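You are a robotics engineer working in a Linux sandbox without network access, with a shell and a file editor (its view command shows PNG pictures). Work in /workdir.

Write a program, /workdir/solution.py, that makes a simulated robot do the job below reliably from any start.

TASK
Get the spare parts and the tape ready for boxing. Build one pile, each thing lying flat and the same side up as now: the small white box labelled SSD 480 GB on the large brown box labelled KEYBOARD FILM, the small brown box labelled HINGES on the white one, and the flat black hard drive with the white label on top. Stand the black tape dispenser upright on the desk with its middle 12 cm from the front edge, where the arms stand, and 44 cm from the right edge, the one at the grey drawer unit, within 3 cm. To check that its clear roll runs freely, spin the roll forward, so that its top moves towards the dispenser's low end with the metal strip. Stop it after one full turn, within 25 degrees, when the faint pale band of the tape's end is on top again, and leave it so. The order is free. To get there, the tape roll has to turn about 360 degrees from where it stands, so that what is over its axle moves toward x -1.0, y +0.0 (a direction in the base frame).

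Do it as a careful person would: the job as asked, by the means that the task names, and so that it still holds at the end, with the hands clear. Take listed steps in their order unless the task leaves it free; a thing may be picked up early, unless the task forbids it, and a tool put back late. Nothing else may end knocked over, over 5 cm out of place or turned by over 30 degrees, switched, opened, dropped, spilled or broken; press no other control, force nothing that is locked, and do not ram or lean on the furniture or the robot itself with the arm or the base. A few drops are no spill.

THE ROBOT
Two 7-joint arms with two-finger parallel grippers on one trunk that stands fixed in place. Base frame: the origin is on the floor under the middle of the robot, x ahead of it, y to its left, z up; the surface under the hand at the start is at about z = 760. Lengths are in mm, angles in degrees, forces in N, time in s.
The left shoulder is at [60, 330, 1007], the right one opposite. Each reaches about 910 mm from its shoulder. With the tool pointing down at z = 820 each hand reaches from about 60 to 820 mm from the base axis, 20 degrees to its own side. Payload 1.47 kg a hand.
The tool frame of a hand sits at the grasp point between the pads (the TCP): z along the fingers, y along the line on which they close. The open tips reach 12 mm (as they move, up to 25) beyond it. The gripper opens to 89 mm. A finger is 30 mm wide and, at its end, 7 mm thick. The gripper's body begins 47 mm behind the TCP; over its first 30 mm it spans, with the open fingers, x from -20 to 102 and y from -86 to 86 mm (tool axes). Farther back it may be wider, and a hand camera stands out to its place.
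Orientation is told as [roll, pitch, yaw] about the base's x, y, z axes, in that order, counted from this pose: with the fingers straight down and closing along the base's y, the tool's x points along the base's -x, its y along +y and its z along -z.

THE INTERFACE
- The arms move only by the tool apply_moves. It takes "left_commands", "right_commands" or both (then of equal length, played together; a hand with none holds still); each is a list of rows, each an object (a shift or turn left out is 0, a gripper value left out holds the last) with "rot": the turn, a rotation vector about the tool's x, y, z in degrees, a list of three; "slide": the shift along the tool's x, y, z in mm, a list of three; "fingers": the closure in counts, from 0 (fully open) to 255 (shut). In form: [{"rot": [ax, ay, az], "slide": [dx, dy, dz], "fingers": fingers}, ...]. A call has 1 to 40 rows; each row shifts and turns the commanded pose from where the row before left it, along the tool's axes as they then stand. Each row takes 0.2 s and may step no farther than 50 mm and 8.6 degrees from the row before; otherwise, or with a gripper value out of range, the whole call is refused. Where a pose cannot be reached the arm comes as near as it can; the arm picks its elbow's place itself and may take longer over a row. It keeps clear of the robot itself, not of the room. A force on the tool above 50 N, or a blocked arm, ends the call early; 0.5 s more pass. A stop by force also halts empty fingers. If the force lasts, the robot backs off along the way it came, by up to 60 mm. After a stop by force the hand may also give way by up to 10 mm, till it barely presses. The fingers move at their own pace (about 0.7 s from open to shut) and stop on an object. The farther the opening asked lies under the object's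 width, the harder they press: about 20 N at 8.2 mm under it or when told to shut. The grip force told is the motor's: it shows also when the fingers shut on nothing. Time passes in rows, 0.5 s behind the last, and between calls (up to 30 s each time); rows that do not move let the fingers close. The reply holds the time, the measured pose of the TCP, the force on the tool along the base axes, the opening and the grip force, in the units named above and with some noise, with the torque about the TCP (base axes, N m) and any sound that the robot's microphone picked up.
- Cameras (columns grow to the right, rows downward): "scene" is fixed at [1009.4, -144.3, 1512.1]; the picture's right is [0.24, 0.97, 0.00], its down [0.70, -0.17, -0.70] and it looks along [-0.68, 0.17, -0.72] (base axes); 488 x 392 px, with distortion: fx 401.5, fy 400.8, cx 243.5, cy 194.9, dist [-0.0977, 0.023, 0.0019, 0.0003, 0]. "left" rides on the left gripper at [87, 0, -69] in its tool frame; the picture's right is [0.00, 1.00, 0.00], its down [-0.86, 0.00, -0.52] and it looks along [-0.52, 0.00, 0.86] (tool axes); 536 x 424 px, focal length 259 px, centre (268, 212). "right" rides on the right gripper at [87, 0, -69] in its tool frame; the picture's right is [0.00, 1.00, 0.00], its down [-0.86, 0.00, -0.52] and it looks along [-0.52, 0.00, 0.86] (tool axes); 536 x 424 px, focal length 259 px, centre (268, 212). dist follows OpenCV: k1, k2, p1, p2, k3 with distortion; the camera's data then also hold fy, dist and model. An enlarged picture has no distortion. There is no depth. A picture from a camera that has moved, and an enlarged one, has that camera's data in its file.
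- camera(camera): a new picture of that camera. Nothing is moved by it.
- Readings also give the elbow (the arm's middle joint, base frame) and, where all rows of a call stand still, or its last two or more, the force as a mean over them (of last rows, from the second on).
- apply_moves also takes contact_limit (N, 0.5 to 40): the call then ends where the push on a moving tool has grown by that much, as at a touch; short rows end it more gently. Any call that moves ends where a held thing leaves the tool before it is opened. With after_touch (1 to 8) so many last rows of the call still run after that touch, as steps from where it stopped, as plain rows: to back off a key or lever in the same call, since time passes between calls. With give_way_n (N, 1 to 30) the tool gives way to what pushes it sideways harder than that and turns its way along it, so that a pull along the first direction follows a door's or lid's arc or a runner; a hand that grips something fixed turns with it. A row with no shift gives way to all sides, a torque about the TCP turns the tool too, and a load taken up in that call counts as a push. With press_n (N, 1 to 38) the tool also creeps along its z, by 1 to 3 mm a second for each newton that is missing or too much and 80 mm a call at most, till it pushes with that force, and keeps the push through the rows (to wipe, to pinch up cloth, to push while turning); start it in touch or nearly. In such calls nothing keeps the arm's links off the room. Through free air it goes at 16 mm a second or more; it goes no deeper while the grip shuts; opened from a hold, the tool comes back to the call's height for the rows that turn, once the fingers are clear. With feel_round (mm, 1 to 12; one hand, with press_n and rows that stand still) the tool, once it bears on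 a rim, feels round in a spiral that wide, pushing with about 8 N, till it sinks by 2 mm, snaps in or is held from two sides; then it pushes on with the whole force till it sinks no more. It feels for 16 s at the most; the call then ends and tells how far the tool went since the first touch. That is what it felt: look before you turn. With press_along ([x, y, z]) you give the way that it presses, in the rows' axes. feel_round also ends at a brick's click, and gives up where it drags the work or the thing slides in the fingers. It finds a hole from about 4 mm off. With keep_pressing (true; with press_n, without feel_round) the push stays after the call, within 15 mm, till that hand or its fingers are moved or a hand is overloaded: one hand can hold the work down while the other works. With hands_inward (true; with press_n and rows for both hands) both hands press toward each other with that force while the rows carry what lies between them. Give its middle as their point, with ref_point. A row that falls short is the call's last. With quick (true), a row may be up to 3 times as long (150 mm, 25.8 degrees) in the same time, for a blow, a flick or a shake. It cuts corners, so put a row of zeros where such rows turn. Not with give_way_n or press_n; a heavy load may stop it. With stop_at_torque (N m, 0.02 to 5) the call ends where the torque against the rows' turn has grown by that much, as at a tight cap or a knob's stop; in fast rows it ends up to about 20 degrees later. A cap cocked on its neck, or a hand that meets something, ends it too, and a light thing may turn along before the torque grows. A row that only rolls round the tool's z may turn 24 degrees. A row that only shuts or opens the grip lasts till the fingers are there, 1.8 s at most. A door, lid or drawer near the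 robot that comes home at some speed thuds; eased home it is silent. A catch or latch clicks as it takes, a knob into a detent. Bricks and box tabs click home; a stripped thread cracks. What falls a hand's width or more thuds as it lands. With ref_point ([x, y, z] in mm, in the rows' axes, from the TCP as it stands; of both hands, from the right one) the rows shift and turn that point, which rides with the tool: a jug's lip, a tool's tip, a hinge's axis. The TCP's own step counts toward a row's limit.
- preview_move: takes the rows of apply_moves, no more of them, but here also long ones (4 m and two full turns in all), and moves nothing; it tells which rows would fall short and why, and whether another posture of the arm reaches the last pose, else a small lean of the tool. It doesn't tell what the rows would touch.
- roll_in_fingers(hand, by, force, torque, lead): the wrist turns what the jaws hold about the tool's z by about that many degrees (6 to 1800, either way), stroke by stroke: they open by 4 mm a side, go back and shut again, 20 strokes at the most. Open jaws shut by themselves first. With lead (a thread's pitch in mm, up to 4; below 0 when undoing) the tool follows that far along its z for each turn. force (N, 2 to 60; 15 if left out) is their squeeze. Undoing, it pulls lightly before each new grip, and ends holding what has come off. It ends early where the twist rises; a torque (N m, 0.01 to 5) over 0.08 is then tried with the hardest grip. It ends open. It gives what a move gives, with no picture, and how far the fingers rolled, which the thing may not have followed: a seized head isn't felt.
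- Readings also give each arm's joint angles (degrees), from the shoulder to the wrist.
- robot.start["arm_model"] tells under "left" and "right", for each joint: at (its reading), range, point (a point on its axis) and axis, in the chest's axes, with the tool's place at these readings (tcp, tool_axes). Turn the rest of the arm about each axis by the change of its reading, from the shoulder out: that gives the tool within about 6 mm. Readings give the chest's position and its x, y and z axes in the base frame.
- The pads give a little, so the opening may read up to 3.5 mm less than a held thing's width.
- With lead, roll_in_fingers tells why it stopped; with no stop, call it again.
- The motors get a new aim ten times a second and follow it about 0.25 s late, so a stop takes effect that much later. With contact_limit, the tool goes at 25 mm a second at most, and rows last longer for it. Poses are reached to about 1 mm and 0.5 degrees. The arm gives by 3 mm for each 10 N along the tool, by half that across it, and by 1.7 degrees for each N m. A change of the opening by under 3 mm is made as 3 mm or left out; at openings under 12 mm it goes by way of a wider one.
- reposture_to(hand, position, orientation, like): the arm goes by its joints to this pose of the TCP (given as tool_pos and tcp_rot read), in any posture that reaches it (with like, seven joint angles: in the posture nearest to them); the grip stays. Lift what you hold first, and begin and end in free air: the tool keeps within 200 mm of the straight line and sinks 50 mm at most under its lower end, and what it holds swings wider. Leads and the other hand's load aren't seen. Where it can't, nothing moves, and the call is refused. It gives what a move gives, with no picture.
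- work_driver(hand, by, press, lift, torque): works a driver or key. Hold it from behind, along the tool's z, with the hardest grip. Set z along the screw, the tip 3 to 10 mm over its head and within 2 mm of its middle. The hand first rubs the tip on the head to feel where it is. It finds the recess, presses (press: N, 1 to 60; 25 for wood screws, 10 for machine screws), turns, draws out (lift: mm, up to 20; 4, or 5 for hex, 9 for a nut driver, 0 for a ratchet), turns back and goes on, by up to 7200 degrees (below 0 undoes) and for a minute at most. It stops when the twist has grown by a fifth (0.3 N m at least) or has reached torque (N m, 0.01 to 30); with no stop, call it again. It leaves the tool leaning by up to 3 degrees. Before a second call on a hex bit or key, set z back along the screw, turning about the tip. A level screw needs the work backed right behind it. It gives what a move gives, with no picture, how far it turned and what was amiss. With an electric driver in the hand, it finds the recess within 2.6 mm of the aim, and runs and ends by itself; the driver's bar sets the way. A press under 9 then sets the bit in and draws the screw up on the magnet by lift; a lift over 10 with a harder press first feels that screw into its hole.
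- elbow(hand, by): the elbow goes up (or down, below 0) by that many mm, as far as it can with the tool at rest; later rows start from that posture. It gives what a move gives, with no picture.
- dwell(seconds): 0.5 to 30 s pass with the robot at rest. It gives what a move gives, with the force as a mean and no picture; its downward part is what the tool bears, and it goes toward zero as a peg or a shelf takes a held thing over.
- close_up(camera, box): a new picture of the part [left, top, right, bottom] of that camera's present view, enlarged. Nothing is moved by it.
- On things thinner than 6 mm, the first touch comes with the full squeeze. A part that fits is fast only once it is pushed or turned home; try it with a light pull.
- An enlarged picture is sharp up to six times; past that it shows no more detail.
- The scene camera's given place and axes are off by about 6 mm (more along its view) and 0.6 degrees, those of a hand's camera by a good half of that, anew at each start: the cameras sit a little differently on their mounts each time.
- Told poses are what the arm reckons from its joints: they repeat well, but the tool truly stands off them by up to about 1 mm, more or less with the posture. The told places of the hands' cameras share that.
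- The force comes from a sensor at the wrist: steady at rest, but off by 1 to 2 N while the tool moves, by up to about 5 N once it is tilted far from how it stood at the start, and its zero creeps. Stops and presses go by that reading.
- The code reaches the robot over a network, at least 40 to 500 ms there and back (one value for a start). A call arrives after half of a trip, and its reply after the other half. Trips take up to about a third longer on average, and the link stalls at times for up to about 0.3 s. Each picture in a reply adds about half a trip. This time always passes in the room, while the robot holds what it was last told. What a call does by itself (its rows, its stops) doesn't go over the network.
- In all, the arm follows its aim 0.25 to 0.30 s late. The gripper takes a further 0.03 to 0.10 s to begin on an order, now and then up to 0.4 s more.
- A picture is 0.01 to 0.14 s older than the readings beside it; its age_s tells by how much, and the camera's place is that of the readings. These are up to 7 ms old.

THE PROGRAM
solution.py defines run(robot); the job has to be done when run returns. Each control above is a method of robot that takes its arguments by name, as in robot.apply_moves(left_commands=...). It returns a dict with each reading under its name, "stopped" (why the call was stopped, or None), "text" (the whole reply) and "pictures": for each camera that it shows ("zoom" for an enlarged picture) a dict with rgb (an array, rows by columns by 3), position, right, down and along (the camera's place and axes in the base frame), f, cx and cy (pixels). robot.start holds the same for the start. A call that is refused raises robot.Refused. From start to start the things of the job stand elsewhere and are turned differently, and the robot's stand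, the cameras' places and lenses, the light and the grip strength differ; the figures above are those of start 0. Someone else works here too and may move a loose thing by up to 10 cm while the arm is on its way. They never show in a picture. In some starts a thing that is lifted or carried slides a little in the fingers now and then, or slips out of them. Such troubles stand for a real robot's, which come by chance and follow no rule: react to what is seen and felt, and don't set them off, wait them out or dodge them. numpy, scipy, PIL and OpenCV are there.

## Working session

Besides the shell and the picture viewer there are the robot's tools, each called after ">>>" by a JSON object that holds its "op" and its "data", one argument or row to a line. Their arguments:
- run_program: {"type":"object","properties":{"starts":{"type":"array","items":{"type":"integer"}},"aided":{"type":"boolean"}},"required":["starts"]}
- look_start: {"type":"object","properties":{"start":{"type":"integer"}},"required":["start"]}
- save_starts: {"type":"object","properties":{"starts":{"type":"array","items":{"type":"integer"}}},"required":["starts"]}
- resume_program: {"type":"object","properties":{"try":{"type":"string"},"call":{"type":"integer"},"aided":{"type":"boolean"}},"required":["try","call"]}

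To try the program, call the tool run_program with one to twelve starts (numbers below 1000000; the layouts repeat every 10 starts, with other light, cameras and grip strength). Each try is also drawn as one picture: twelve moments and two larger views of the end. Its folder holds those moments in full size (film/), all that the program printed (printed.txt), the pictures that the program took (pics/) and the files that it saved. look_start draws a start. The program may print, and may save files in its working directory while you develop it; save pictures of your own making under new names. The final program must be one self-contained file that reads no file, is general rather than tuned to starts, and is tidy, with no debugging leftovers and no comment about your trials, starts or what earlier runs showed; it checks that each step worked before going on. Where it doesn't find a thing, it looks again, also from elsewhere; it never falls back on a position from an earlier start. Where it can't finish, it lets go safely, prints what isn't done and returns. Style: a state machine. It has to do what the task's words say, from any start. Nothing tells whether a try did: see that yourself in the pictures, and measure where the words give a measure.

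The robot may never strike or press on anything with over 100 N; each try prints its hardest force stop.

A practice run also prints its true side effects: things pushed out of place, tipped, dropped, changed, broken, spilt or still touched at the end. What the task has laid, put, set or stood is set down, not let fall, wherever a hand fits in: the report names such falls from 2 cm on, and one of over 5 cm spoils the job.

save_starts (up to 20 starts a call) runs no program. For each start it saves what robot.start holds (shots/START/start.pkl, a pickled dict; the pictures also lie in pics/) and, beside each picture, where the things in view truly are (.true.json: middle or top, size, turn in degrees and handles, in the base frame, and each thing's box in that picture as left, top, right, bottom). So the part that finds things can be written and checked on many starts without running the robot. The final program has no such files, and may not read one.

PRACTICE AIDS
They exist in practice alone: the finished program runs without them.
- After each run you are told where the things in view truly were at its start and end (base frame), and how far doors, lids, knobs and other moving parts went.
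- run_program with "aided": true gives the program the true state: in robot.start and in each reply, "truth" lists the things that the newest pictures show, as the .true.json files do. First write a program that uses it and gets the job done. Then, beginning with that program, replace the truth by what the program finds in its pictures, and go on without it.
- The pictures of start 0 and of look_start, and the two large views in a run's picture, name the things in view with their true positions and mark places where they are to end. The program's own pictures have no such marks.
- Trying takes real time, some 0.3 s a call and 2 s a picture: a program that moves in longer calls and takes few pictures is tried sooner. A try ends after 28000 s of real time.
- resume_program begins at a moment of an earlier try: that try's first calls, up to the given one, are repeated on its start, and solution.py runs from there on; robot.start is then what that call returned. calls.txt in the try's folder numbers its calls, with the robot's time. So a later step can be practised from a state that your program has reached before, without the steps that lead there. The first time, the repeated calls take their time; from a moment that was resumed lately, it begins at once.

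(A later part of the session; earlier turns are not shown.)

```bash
                cost += (grip.lean + 0.4 * abs(grip.along) + 1.5 * max(0.0, 14 - room) + abs(end.yaw - start.yaw) / 60
                         + (hand.stretch(start) + hand.stretch(end)) / 100 + abs(hand.wrist_turn(start) - 180) / 60
                         + 15 * failures[thing.name, hand.name, grip.flip])
                options.append((cost, Move(thing, target, grip, base)))
    options.sort(key=lambda option: option[0])
    return next((move for _, move in options if can_do(move, others)), None)


# ---------------------------------------------------------------- the job

SURE = 0.6
TRAVEL_HEIGHT = 175.0
PILE_TOLERANCE, STAND_TOLERANCE, SPIN_TOLERANCE = 14.0, 12.0, 7.0
LONGEST_STROKE = 42.0
MOST_TRIES, MOST_SETBACKS, MOST_SURVEYS, MOST_STROKES = 6, 16, 8, 24
# Where the left hand looks from (x, y, height over the desk, yaw); the right hand's places mirror these.
STATIONS = ((500, 500, 320, 90), (520, 300, 240, 120), (600, 200, 320, 180), (520, 100, 320, 270))
OTHER_STATIONS = ((420, 560, 380, 100), (600, 380, 300, 200), (430, 200, 300, 300), (620, 120, 240, 230))
PARK = (400, 520, 320, 287)


class State(Enum):
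    SURVEY = auto()
    FEEL_DESK = auto()
    CHOOSE = auto()
    APPROACH = auto()
    GRASP = auto()
    CARRY = auto()
    SET_DOWN = auto()
    CHECK_PLACE = auto()
    READ_ROLL = auto()
    STROKE_ROLL = auto()
    INSPECT = auto()
    RECOVER = auto()
    FINISH = auto()


class Job:
    """The state machine. Each state is the method of its name, and returns the next state."""

    def __init__(self, robot):
        self.robot = robot
        self.readings = dict(robot.start)
        self.hands = [Hand(robot, name, self.readings) for name in ("left", "right")]
        self.hand = self.hands[1]
        self.first_views = [self.view(hand, robot.start["pictures"][hand.name]) for hand in self.hands]
        self.desk, self.desk_felt = None, False
        self.things, self.lost = {}, set(SIZES)
        self.move, self.holding = None, False
        self.turned, self.band_seen, self.spun = 0.0, False, False
        self.tries, self.failures = Counter(), Counter()
        self.setbacks = self.surveys = self.strokes = 0
        self.inspected = False

    def run(self):
        state = State.SURVEY
        while state is not None:
            try:
                state = getattr(self, state.name.lower())()
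            except (Trouble, self.robot.Refused) as trouble:
                print(f"{state.name}: {trouble}")
                self.setbacks += 1
                state = State.RECOVER if self.setbacks < MOST_SETBACKS else State.FINISH

    # ---- looking

    def view(self, hand, picture):
        solids = [points for other in self.hands for points in other.blocks(whole=other is not hand)]
        if getattr(self, "holding", False):
            load = self.move.grip.held(self.move.thing, self.hand.pose)
            solids.append(load.corners() + 3 * CUBE @ turn_z(load.yaw).T)
        return View(picture, hand.lens, solids)

    def picture(self, hand):
        return self.view(hand, self.robot.camera(camera=hand.name)["pictures"][hand.name])

    def close_up(self, hand, whole, point, radius):
        """An enlarged view of what lies within the radius of the point in the whole view."""
        height, width = whole.light.shape
        half = np.array([width / height, 1.0]) * np.clip(
            whole.focus * radius / np.linalg.norm(point - whole.eye), height / 10, height / 2 - 2)
        middle = np.clip(whole.project(point), half, np.array([width, height]) - half)
        box = [int(value) for value in np.r_[middle - half, middle + half]]
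        return self.view(hand, self.robot.close_up(camera=hand.name, box=box)["pictures"]["zoom"])

    def others(self, name):
        in_hand = self.move.thing.name if self.holding else None
        return [thing for key, thing in self.things.items() if key not in (name, in_hand) and key not in self.lost]

    def shift_to(self, thing):
        """Notes a thing's new place, and takes what rests on it along."""
        old = self.things.get(thing.name)
        self.things[thing.name] = thing
        if old is not None and (old.apart(thing) > 8 or abs(wrap(thing.yaw - old.yaw, 180)) > 8):
            turned = replace(thing, yaw=old.yaw + wrap(thing.yaw - old.yaw, 180))
            for rider in [other for other in self.others(thing.name) if other.rests_on(old)]:
                self.shift_to(replace(rider, foot=turned.to_base(old.to_own(rider.foot)),
                                      yaw=rider.yaw + turned.yaw - old.yaw))

    def track(self, name, views, radius):
        """Checks a thing at its last place, else seeks it within the radius; else it counts as lost."""
        old, others = self.things.get(name), self.others(name)
        thing, sure = confirm(old, views, others) if old else (None, 0.0)
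        if sure < 0.8:
            near = None if old is None else old.foot
            sought, surer = find_thing(name, views, self.desk, others, near, radius)
            if surer > sure + 0.05:
                thing, sure = sought, surer
        if sure < SURE:
            self.lost.add(name)
            return False
        self.shift_to(thing)
        self.lost.discard(name)
        return True

    def covered(self, name):
        return name in self.things and any(other.rests_on(self.things[name]) for other in self.others(name))

    def refresh(self, views, name):
        """Follows the named thing and the loose things that the views show well; tells whether it was found."""
        found = self.track(name, views, 170.0)
        for other in self.others(name):
            close = [view for view in views if np.linalg.norm(view.eye - other.foot) < 420]
            if close and not self.covered(other.name) and shown_share(other, close, self.others(other.name)) > 0.9:
                self.track(other.name, close, 170.0)
        return found

    # ---- moving

    @property
    def desk_z(self):
        return self.desk.z if self.desk else NOMINAL_DESK_Z

    def station(self, hand, place, lean=0.0):
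        x, y, height, yaw = place
        return hand.within_reach(Pose(np.array([x, hand.side * y, self.desk_z + height]), hand.side * yaw, lean))

    def travel(self, hand, pose):
        hand.rise(self.desk_z + TRAVEL_HEIGHT)
        hand.go(pose)

    def park(self, hand):
        """Takes the hand out of the way, to where its camera overlooks the middle of the desk."""
        pose = self.station(hand, PARK, lean=-25.0)
        if not hand.is_at(pose, 5.0):
            self.travel(hand, pose)

    def hover(self, hand, pose, top):
        """Parks the other hand and brings this one to where it sees what is under the pose."""
        self.hand = hand
        self.park(self.idle_hand)
        self.travel(hand, hand.within_reach(pose.at_height(max(top + 110, self.desk_z + TRAVEL_HEIGHT))))

    @property
    def idle_hand(self):
        return next(hand for hand in self.hands if hand is not self.hand)

    def facing(self, thing):
        """A hand, and a pose over the thing with the fingers across it, to look at it from."""
        options = [(hand, Pose(thing.foot, thing.yaw + flip)) for hand in self.hands for flip in (0, 180)]
        return min(options, key=lambda o: o[0].stretch(o[1]) + abs(o[0].wrist_turn(o[1]) - 180))

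    # ---- what is done and what is to do

    def known(self, *names):
        return all(name in self.things and name not in self.lost for name in names)

    def in_pile(self, name):
        if name == LARGE:
            return self.known(LARGE)
        base = PILE[PILE.index(name) - 1]
        if not (self.known(name) and self.in_pile(base)):
            return False
        thing, under = self.things[name], self.things[base]
        return thing.rests_on(under) and thing.apart(under) < PILE_TOLERANCE * (2 if self.covered(name) else 1)

    def stand(self, aside=0.0):
        """The dispenser at its place, with its low end towards the robot."""
        return Thing(DISPENSER, self.desk.point(FROM_FRONT, FROM_RIGHT + aside), self.desk.yaw)

    def stands(self):
        if not self.known(DISPENSER):
            return False
        thing = self.things[DISPENSER]
        off = np.abs(self.stand().to_own(thing.foot))
        return off[0] < STAND_TOLERANCE and off[1] < STAND_TOLERANCE + 10 and abs(wrap(thing.yaw - self.desk.yaw)) < 15

    def targets(self, name):
        """Where a thing belongs: the choices with their costs, and the box that it goes on."""
        if name == DISPENSER:
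            return [(self.stand(aside), 2 * abs(aside)) for aside in (0, -8, -16, 8, 16)], None
        base = self.things[PILE[PILE.index(name) - 1]]
        foot = np.append(base.foot[:2], base.top)
        return [(Thing(name, foot, base.yaw + turn), 6 if turn % 180 else 0) for turn in (0, 90, 180, 270)], base.name

    def free_spots(self, name):
        """Bare places on the desk, clear of all but the named thing, from the middle outwards."""
        spots = [self.desk.point(depth, across) for depth in (90, 160) for across in range(200, 1200, 50)]
        obstacles = self.others(name) + ([] if name in (None, DISPENSER) else [self.stand()])
        around = lattice((-70, 70, 9), (-70, 70, 9), (0, 0, 1))
        own = [self.things[name]] if self.known(name) else []
        return sorted((spot for spot in spots if all(other.distance([spot]) > 115 for other in obstacles)
                       and (mean_look("warm", spot + around, self.first_views, self.others(None) + own) or 0) > 0.9),
                      key=lambda spot: abs(spot[1]))

    def plan(self, thing, targets, base, others):
        return plan_move(thing, targets, base, others, self.hands, self.failures)

    def plan_detour(self, name):
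        """A move to a free spot, of the thing itself or of one in its way, after which it can be moved."""
        for loose in [name] + [key for key in GRIPS if key != name]:
            if not self.known(loose) or (loose in PILE and self.in_pile(loose)) or self.tries[loose] >= MOST_TRIES:
                continue
            rest = [other for other in self.others(name) if other.name != loose]
            if loose != name and not self.plan(self.things[name], *self.targets(name), rest):
                continue
            thing = self.things[loose]
            turns = (0,) if loose == DISPENSER else (0, 90, 180, 270)
            for spot in sorted(self.free_spots(loose), key=lambda spot: np.linalg.norm(spot - thing.foot))[:12]:
                places = [(Thing(loose, spot, self.desk.yaw + turn), 0) for turn in turns]
                move = self.plan(thing, places, None, self.others(loose))
                if move and (self.plan(move.target, *self.targets(name), rest) if loose == name
                             else self.plan(self.things[name], *self.targets(name), rest + [move.target])):
                    return move
        return None

    # ---- the states

    def survey(self):
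        """Both hands look over the desk; the desk and all things are found."""
        self.surveys += 1
        views = []
        for hand in self.hands[::-1]:
            self.travel(hand, self.station(hand, STATIONS[0]))
        for hand in self.hands:
            for place in STATIONS if self.surveys % 2 else OTHER_STATIONS:
                self.travel(hand, self.station(hand, place))
                views.append(self.picture(hand))
            self.park(hand)
        if self.desk is None:
            views = self.first_views = self.first_views + views
            z = calibrate(views, NOMINAL_DESK_Z, 6.0)
            self.desk = z and find_desk(views, z)
        if self.desk is None:
            return State.SURVEY if self.surveys < 3 else State.FINISH
        for name in SIZES:
            self.track(name, views, math.inf)
        if self.lost and self.surveys % 2:
            return State.SURVEY
        return State.CHOOSE

    def feel_desk(self):
        """A light touch on a bare spot gives the desk's height, which the pictures only give roughly."""
        self.desk_felt = True
        hand = self.hands[1]
        poses = [Pose(spot + UP * 50, 180.0) for spot in self.free_spots(None)]
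        for pose in sorted(filter(hand.reaches, poses), key=hand.stretch)[:3]:
            self.hover(hand, pose, self.desk.z)
            under = pose.at_height(self.desk.z).to_base(lattice((-25, 25, 6), (-65, 65, 14), (0, 0, 1)))
            if (mean_look("wood", under, [self.picture(hand)], ()) or 0) < 0.7:
                continue
            hand.go(pose)
            if hand.lower(self.desk.z + tip_depth(hand.gap) - 12, 12.0, 3.0):
                error = hand.pos[2] - tip_depth(hand.gap) - self.desk.z
                if abs(error) < 12 and calibrate(self.first_views, self.desk.z + error, 0.01):
                    self.desk = replace(self.desk, corner=self.desk.corner + error * UP)
                    self.things = {k: replace(t, foot=t.foot + error * UP) for k, t in self.things.items()}
                    break
        return State.CHOOSE

    def choose(self):
        """Takes the next step that can be done now: the pile from the bottom up, the dispenser, the roll."""
        if not self.desk_felt:
            return State.FEEL_DESK
        if self.lost and self.surveys < MOST_SURVEYS:
            self.surveys += self.surveys % 2
            return State.SURVEY
        pending = [name for name in PILE[1:] if not self.in_pile(name)][:1] if self.known(LARGE) else []
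        pending += [] if self.stands() else [DISPENSER]
        pending = [name for name in pending if self.known(name) and self.tries[name] < MOST_TRIES]
        self.move = next(filter(None, itertools.chain(
            (self.plan(self.things[name], *self.targets(name), self.others(name)) for name in pending),
            (self.plan_detour(name) for name in pending))), None)
        if self.move:
            self.tries[self.move.thing.name] += 1
            self.inspected = False
            return State.APPROACH
        if self.known(DISPENSER) and not self.spun and self.strokes < MOST_STROKES:
            self.inspected = False
            return State.READ_ROLL
        return State.FINISH if self.inspected else State.INSPECT

    def approach(self):
        """Looks at the thing from above, and again with the fingers just over it."""
        grip, thing = self.move.grip, self.move.thing
        hand, name = grip.hand, thing.name
        self.hover(hand, grip.pose(thing), thing.top)
        hand.set_gap(GRIPS[name][0])
        for close in (False, True):
            found = self.refresh([self.picture(hand)], name)
            seen = self.things[name]
            seen = replace(seen, yaw=thing.yaw + wrap(seen.yaw - thing.yaw, 180))
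            self.move = replace(self.move, thing=seen)
            if not found or seen.apart(thing) > (4 if close else 20) or not can_do(self.move, self.others(name)):
                print(f"The {name} or a thing near it is not where it was; planning anew.")
                hand.rise(self.desk.z + TRAVEL_HEIGHT)
                return State.CHOOSE
            thing, pose = seen, grip.pose(seen)
            hand.go(pose.raised(thing.size[2] - GRIPS[name][1] + 12), speed=150.0, within=1.0 if close else 3.0)
        return State.GRASP

    def grasp(self):
        """Lowers the fingers beside the thing and shuts them on it."""
        grip, thing, hand = self.move.grip, self.move.thing, self.hand
        z, width = grip.pose(thing).pos[2], thing.size[1]
        if thing.name == DRIVE:
            # The tips go out as they shut, so they feel for what the drive lies on and draw back by that much.
            back = GRIPS[DRIVE][1] + tip_depth(width) - tip_depth(hand.gap)
            fits = hand.lower(z - back - 4, 10.0, 2.5) and hand.pos[2] < z - back + 3.5
            if fits:
                hand.shift(back * UP, 20.0)
        else:
            fits = not hand.lower(z, 20.0, 4.0) or hand.pos[2] < z + 3
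        if not fits:
            self.failures[thing.name, hand.name, grip.flip] += 1
            raise Trouble(f"the fingers did not get down beside the {thing.name}")
        hand.set_gap(width - 12)
        if not self.has_hold():
            self.failures[thing.name, hand.name, grip.flip] += 1
            raise Trouble(f"the fingers did not shut on the {thing.name}")
        self.holding = True
        return State.CARRY

    def has_hold(self):
        return abs(self.hand.gap - self.move.thing.size[1] + 1.5) < 4.5 and self.hand.read("finger_force") > 4

    def check_hold(self):
        if not self.has_hold():
            raise Trouble(f"the {self.move.thing.name} has slipped from the fingers")

    def carry(self):
        """Brings the thing over its target, and checks there that the box it goes on has stayed put."""
        hand, move = self.hand, self.move
        way = carry_way(move, self.others(move.thing.name))
        hand.go(way[0], speed=60.0)
        self.check_hold()
        hand.go(*way, speed=120.0)
        self.check_hold()
        if move.base is None:
            return State.SET_DOWN
        old = self.things[move.base]
        views = [self.picture(hand), self.close_up(self.idle_hand, self.picture(self.idle_hand), old.foot, 190.0)]
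        if not self.track(move.base, views, 170.0):
            raise Trouble(f"the {move.base} is no longer where it was")
        base = self.things[move.base]
        target = replace(move.target, foot=np.append(base.foot[:2], base.top),
                         yaw=move.target.yaw + wrap(base.yaw - old.yaw, 180))
        if base.apart(old) > 12:
            self.move = replace(move, thing=move.grip.held(move.thing, hand.pose.raised(-CARRY_CLEARANCE)), target=target)
            if not can_do(self.move, self.others(move.thing.name)):
                raise Trouble(f"the {move.base} has been moved out of this grip's reach")
            return State.CARRY
        self.move = replace(move, target=target)
        hand.go(move.grip.pose(target).at_height(hand.told_pos[2]), speed=60.0)
        return State.SET_DOWN

    def lower_onto(self, target):
        """Lowers the held thing till it rests; tells whether it does so at the height expected."""
        hand, z = self.hand, self.move.grip.pose(target).pos[2]
        touched = hand.lower(z + 8, 25.0, 3.0) or hand.lower(z - 6, 8.0, 3.0)
        if touched and self.has_hold() and hand.pos[2] > z + 3:
            # A thing that hangs askew in the fingers touches early, and is eased flat.
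            hand.lower(z, 8.0, 9.0)
        self.check_hold()
        return touched and hand.pos[2] < z + GRIPS[target.name][1] + target.size[2] / 2 + 4

    def let_go(self, target):
        hand = self.hand
        hand.set_gap(GRIPS[target.name][0])
        self.holding = False
        self.things[target.name] = target
        hand.shift((target.top + tip_depth(hand.gap) + 20 - hand.pos[2]) * UP, 60.0)

    def set_down(self):
        if not self.lower_onto(self.move.target):
            raise Trouble(f"the {self.move.thing.name} did not come to rest at the height expected")
        self.let_go(self.move.target)
        return State.CHECK_PLACE

    def check_place(self):
        target = self.move.target
        self.hover(self.hand, self.move.grip.pose(target), target.top)
        self.refresh([self.picture(self.hand)], target.name)
        return State.CHOOSE

    def roll_pose(self, hand, forward, above):
        """The shut fingers' tips this far forward of the roll's top, and this far above it."""
        thing = self.things[DISPENSER]
        tips = thing.to_base(roll_point(0, 0) + [-forward, 0, above])
        return Pose(tips + tip_depth(0) * UP, thing.yaw + 180)

    def read_roll(self):
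        """Looks at the roll from behind; where the band shows, it corrects the count of the strokes."""
        hand = min(self.hands, key=lambda hand: hand.stretch(self.roll_pose(hand, 0, 0)))
        self.hover(hand, self.roll_pose(hand, 0, 0), self.things[DISPENSER].top)
        old, view = self.things[DISPENSER], self.picture(hand)
        if not self.refresh([view], DISPENSER) or old.apart(self.things[DISPENSER]) > 8:
            return State.CHOOSE
        thing = self.things[DISPENSER]
        band = band_angle(thing, self.close_up(hand, view, thing.to_base(AXLE), 50.0))
        self.band_seen = band is not None and abs(wrap(band - self.turned)) < 100
        if self.band_seen:
            self.turned += wrap(band - self.turned)
        if abs(self.turned - 360) < SPIN_TOLERANCE:
            self.spun = True
        return State.CHOOSE if self.spun or self.strokes >= MOST_STROKES else State.STROKE_ROLL

    def stroke_roll(self):
        """Draws the flat finger tips lightly over the top of the roll, which turns with them."""
        self.strokes += 1
        hand = self.hand
        angle = float(np.clip(360 - self.turned, -LONGEST_STROKE, LONGEST_STROKE))
        length = math.radians(angle) * ROLL_RADIUS
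        if hand.gap > 2:
            hand.set_gap(0)
        hand.go(self.roll_pose(hand, -length / 2, 10), speed=150.0, within=1.5)
        top = self.roll_pose(hand, 0, 0).pos[2]
        if not hand.lower(top - 5, 8.0, 2.0) or hand.pos[2] > top + 4:
            raise Trouble("the finger tips did not meet the roll at its height")
        forward = -turn_z(self.things[DISPENSER].yaw)[:, 0]
        before = hand.pos
        stopped = hand.shift(length * forward, 18.0, press_n=3.0)
        self.turned += math.degrees((hand.pos - before) @ forward / ROLL_RADIUS)
        hand.shift(20 * UP, 40.0)
        if stopped:
            raise Trouble(f"the stroke over the roll was stopped: {stopped}")
        return State.READ_ROLL

    def inspect(self):
        """A last look at the top of the pile and at the dispenser."""
        self.inspected = True
        tops = [name for name in PILE if self.in_pile(name)][-1:]
        for name in tops + [DISPENSER] * self.known(DISPENSER):
            self.hover(*self.facing(self.things[name]), self.things[name].top)
            self.refresh([self.picture(self.hand)], name)
        return State.CHOOSE

    def put_aside(self):
        """Sets the held thing down on the desk: where it came from, or else on a free spot."""
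        grip, name = self.move.grip, self.move.thing.name
        origin = self.things[name]
        places = [replace(origin, yaw=origin.yaw + turn) for turn in (0, 180)]
        places += [replace(place, foot=spot) for spot in self.free_spots(name) for place in places]
        for place in places:
            now = grip.held(origin, self.hand.pose)
            move = Move(now, place, grip, None)
            clear = all(other.distance(place.skin() + 4 * UP) > 2 for other in self.others(name))
            if clear and can_do(move, self.others(name)):
                self.hand.go(*carry_way(move, self.others(name)), speed=100.0)
                if self.lower_onto(place):
                    self.let_go(place)
                    return
        self.hand.lower(self.desk.z, 15.0, 4.0)
        self.let_go(grip.held(origin, self.hand.pose))

    def free_hand(self):
        """Leaves the working hand empty, open and clear of everything."""
        hand = self.hand
        if self.holding and self.has_hold():
            self.put_aside()
        elif self.holding:
            self.holding = False
            thing = self.move.grip.held(self.move.thing, hand.pose)
            self.things[thing.name] = replace(thing, foot=np.append(thing.foot[:2], self.desk.z))
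        if hand.gap > 10:
            hand.set_gap(FULL_GAP)
        hand.rise(self.desk_z + TRAVEL_HEIGHT + 30)
        hand.set_gap(FULL_GAP)

    def recover(self):
        """After trouble: frees the hand and looks again at the thing that it was working on."""
        self.free_hand()
        if self.desk is None:
            return State.SURVEY
        name = self.move.thing.name if self.move else DISPENSER
        if name in self.things:
            self.hover(*self.facing(self.things[name]), self.things[name].top)
            self.refresh([self.picture(self.hand)], name)
        return State.CHOOSE

    def finish(self):
        """Takes the hands clear and tells what is not done."""
        for action in (self.free_hand, lambda: self.park(self.hand), lambda: self.park(self.idle_hand)):
            try:
                action()
            except (Trouble, self.robot.Refused) as trouble:
                print(f"FINISH: {trouble}")
        undone = [f"the {name} is not on the {base}" for base, name in zip(PILE, PILE[1:]) if not self.in_pile(name)]
        undone += [] if self.desk and self.stands() else ["the tape dispenser is not at its place"]
        undone += [] if self.spun else ["the roll has not made its one turn"]
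        print("Not done: " + "; ".join(undone) + "." if undone else "The job is done.")
        return None


def run(robot):
    Job(robot).run()
E
cat > dev/dbg.py <<'E'

# ---- development logging (not part of the final program)
import time as _t, pickle as _pk
_LOG=open('log.txt','w')
_p=print
def log(*a):
    _p(*a,file=_LOG); _LOG.flush()
def print(*a):
    log('PRINT',*a); _p(*a)
np.set_printoptions(suppress=True,precision=1,linewidth=200)
_NAME={200:LARGE,120:WHITE,90:SMALL,70:DRIVE,74:DISPENSER}
_TRUE={}; _VIEWS=[]; _J=[None]
def _note(rep):
    for t in rep.get('truth') or []:
        if t['name'] in('spares box','hard drive','tape dispenser'):
            n=_NAME.get(int(round(t['size'][0])),t['name']); new=(np.array(t['centre']),t['yaw']+(90 if n in(DRIVE,DISPENSER) else 0),t['tilt'])
            if n in _TRUE and (np.abs(_TRUE[n][0]-new[0]).max()>2 or abs(wrap(_TRUE[n][1]-new[1]))>2 or abs(_TRUE[n][2]-new[2])>1): log('      TRUE moved',n,_TRUE[n],'->',new)
            _TRUE[n]=new
        if t['name']=='tape roll': _TRUE['roll']=t['now']
class _Proxy:
    def __init__(s,r): s.r=r; s.start=r.start; s.Refused=r.Refused; _note(r.start)
    def __getattr__(s,k):
        f=getattr(s.r,k)
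        def g(**kw):
            rep=f(**kw); _note(rep)
            if k=='apply_moves':
                h='left' if 'left_commands' in kw else 'right'; o={a:b for a,b in kw.items() if 'commands' not in a}
                log('    mv',h[0],len(kw[h+'_commands']),o or '',kw[h+'_commands'][0].get('fingers',''),'t',rep['time_s'],rep[h+'_tool_pos'],rep[h+'_tcp_rot'],'F',rep[h+'_ft_force'],'T',rep[h+'_wrist_torque'],'gap',rep[h+'_finger_gap'],rep[h+'_finger_force'],'q',np.round(rep[h+'_joint angles']).astype(int),(rep['stopped'] or '')[:110],[l for l in rep['text'].split('\n') if 'sound' in l or 'heard' in l or 'microphone' in l] or '')
            return rep
        return g
def _wrapstate(name):
    f=getattr(Job,name)
    def g(s):
        t=_t.process_time(); log('STATE',name,'t',s.readings['time_s']); r=f(s)
        if name=='choose' and s.move: m=s.move; log('   move',m.thing.name,m.thing.foot,round(m.thing.yaw),'->',m.target.foot,round(m.target.yaw),m.grip.hand.name,m.grip.flip,m.grip.along,m.grip.lean,'room %.1f'%m.grip.room(m.thing,s.others(m.thing.name)),'cpu %.1f'%(_t.process_time()-t))
        if name in('survey','feel_desk'): log('   desk',s.desk,[(h.lens.shift,h.lens.twist*10) for h in s.hands])
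        if name=='read_roll': log('   turned %.1f'%s.turned,s.band_seen,'true',_TRUE.get('roll'))
        return r
    setattr(Job,name,g)
for _s in State: _wrapstate(_s.name.lower())
_confirm=confirm; _find=find_thing; _depth=[0]
def _e(t):
    if t is None: return 'None'
    o='%s %.0f'%(t.foot,t.yaw)
    if t.name in _TRUE: c,y,_=_TRUE[t.name]; o+=' err %s %.1f'%(t.foot+[0,0,t.size[2]/2]-c,wrap(t.yaw-y,180))
    return o
def confirm(g,views,others,play=12.0):
    r=_confirm(g,views,others,play)
    if not _depth[0]: log('   confirm',g.name,_e(r[0]),'q %.2f'%r[1],'like %.2f'%likeness(r[0],views,others))
    return r
def find_thing(name,*a):
    _depth[0]+=1; r=_find(name,*a); _depth[0]-=1; log('   find',name,_e(r[0]),'q %.2f'%r[1]); return r
_band=band_angle
def band_angle(d,v):
    r=_band(d,v); log('   band',r); _BANDS.append((d.foot,d.yaw,len(_VIEWS)-1,_TRUE.get('roll'),_J[0].turned)); return r
_BANDS=[]
_vi=View.__init__
def _init(s,picture,lens,solids):
    _vi(s,picture,lens,solids); _VIEWS.append((picture,lens,solids,dict(_TRUE)))
View.__init__=_init
def run(robot):
    j=Job(_Proxy(robot)); _J[0]=j
    try: j.run()
    finally:
        _pk.dump(dict(views=[(p,id(l),s,t) for p,l,s,t in _VIEWS],lenses={id(h.lens):vars(h.lens) for h in j.hands},bands=_BANDS),open('views.pkl','wb'))
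E
cat > dev/build.sh <<'E'
cd /workdir; cat dev/p0_head.py dev/p1_vision.py dev/p2_arms.py dev/p3_job.py > solution.py
if [ "$1" = dbg ]; then cat dev/dbg.py >> solution.py; fi
python3 -m py_compile solution.py
E
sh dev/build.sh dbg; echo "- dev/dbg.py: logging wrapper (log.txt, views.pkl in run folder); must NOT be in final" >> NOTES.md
```

```text
(no output)
```

>>> {"op": "run_program", "data": {
  "starts": [0],
  "aided": true
}}

```text
start 0: the program ran to its end; ended at 666 s after 334 calls; force stops 0; side effects: spares tipped; picture: runs/007_start0/film.png
truly, at the start (base frame, mm): tape roll middle [598.0, -176.0, 828.0], turned to -0.0 degrees (shut 0.0, open 360.0); spares box middle [431.0, 209.0, 771.0], turned -176.0 degrees; spares box middle [443.0, -1.0, 782.0], turned -170.0 degrees; spares box middle [499.0, 322.0, 780.0], turned 166.0 degrees; hard drive middle [423.0, -326.0, 764.0], turned 79.0 degrees; tape dispenser middle [586.0, -176.0, 810.0], turned -90.0 degrees; bare desk edge top [475.0, -40.0, 760.0], turned -90.0 degrees; old toothbrush middle [760.0, -193.0, 773.0], turned 37.0 degrees; laptop fan middle [699.0, -448.0, 772.0], turned to -0.0 degrees (shut 0.0, open 360.0); keyboard ribbon middle [818.0, -135.0, 772.0], its own corners [[768.0, -122.0, 765.0], [768.0, -146.0, 769.0], [868.0, -149.0, 770.0], [870.0, -125.0, 770.0]], 100% lying open; touchpad bracket middle [748.0, 2.0, 762.0], turned -94.0 degrees; red precision screwdriver middle [841.0, -271.0, 769.0], turned 86.0 degrees; opened laptop middle [717.0, -543.0, 769.0], turned -100.0 degrees; woven work mat middle [873.0, -150.0, 761.0], turned -92.0 degrees; orange precision screwdriver middle [859.0, -326.0, 768.0], turned 99.0 degrees
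truly, at the end (base frame, mm): tape roll middle [481.0, -300.0, 828.0], turned to 363.4 degrees (shut 0.0, open 360.0); spares box middle [430.0, -64.0, 794.0], turned -177.0 degrees; spares box middle [441.0, 33.0, 782.0], turned -177.0 degrees; spares box middle [435.0, -122.0, 795.0], turned -177.0 degrees; hard drive middle [439.0, -490.0, 764.0], turned 90.0 degrees; tape dispenser middle [469.0, -300.0, 810.0], turned -90.0 degrees; bare desk edge top [475.0, -40.0, 760.0], turned -90.0 degrees; laptop fan middle [699.0, -448.0, 772.0], turned to -0.0 degrees (shut 0.0, open 360.0); opened laptop middle [717.0, -543.0, 769.0], turned -100.0 degrees; microfibre cloth middle [718.0, 518.0, 763.0], its own corners [[629.0, 600.0, 763.0], [636.0, 434.0, 763.0], [802.0, 438.0, 763.0], [796.0, 604.0, 763.0]], 100% lying open
truly, parts that move: tape roll turns from 0 (shut) to 360 (open) degrees: -0 at the start, -0.4 to 363.4 on the way, 363.4 at the end; laptop fan turns from 0 (shut) to 360 (open) degrees: -0 at the start, -0 to -0 on the way, -0 at the end; laptop lid turns from 0 (shut) to 130 (open) degrees: 108.5 at the start, 108.5 to 108.5 on the way, 108.5 at the end; fourth tower drawer slides from 0 (shut) to 95 (open) mm: 0 at the start, 0 to 0 on the way, 0 at the end
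CARRY: the HINGES box is no longer where it was
Not done: the SSD box is not on the KEYBOARD FILM box; the HINGES box is not on the SSD box; the hard drive is not on the HINGES box.
```

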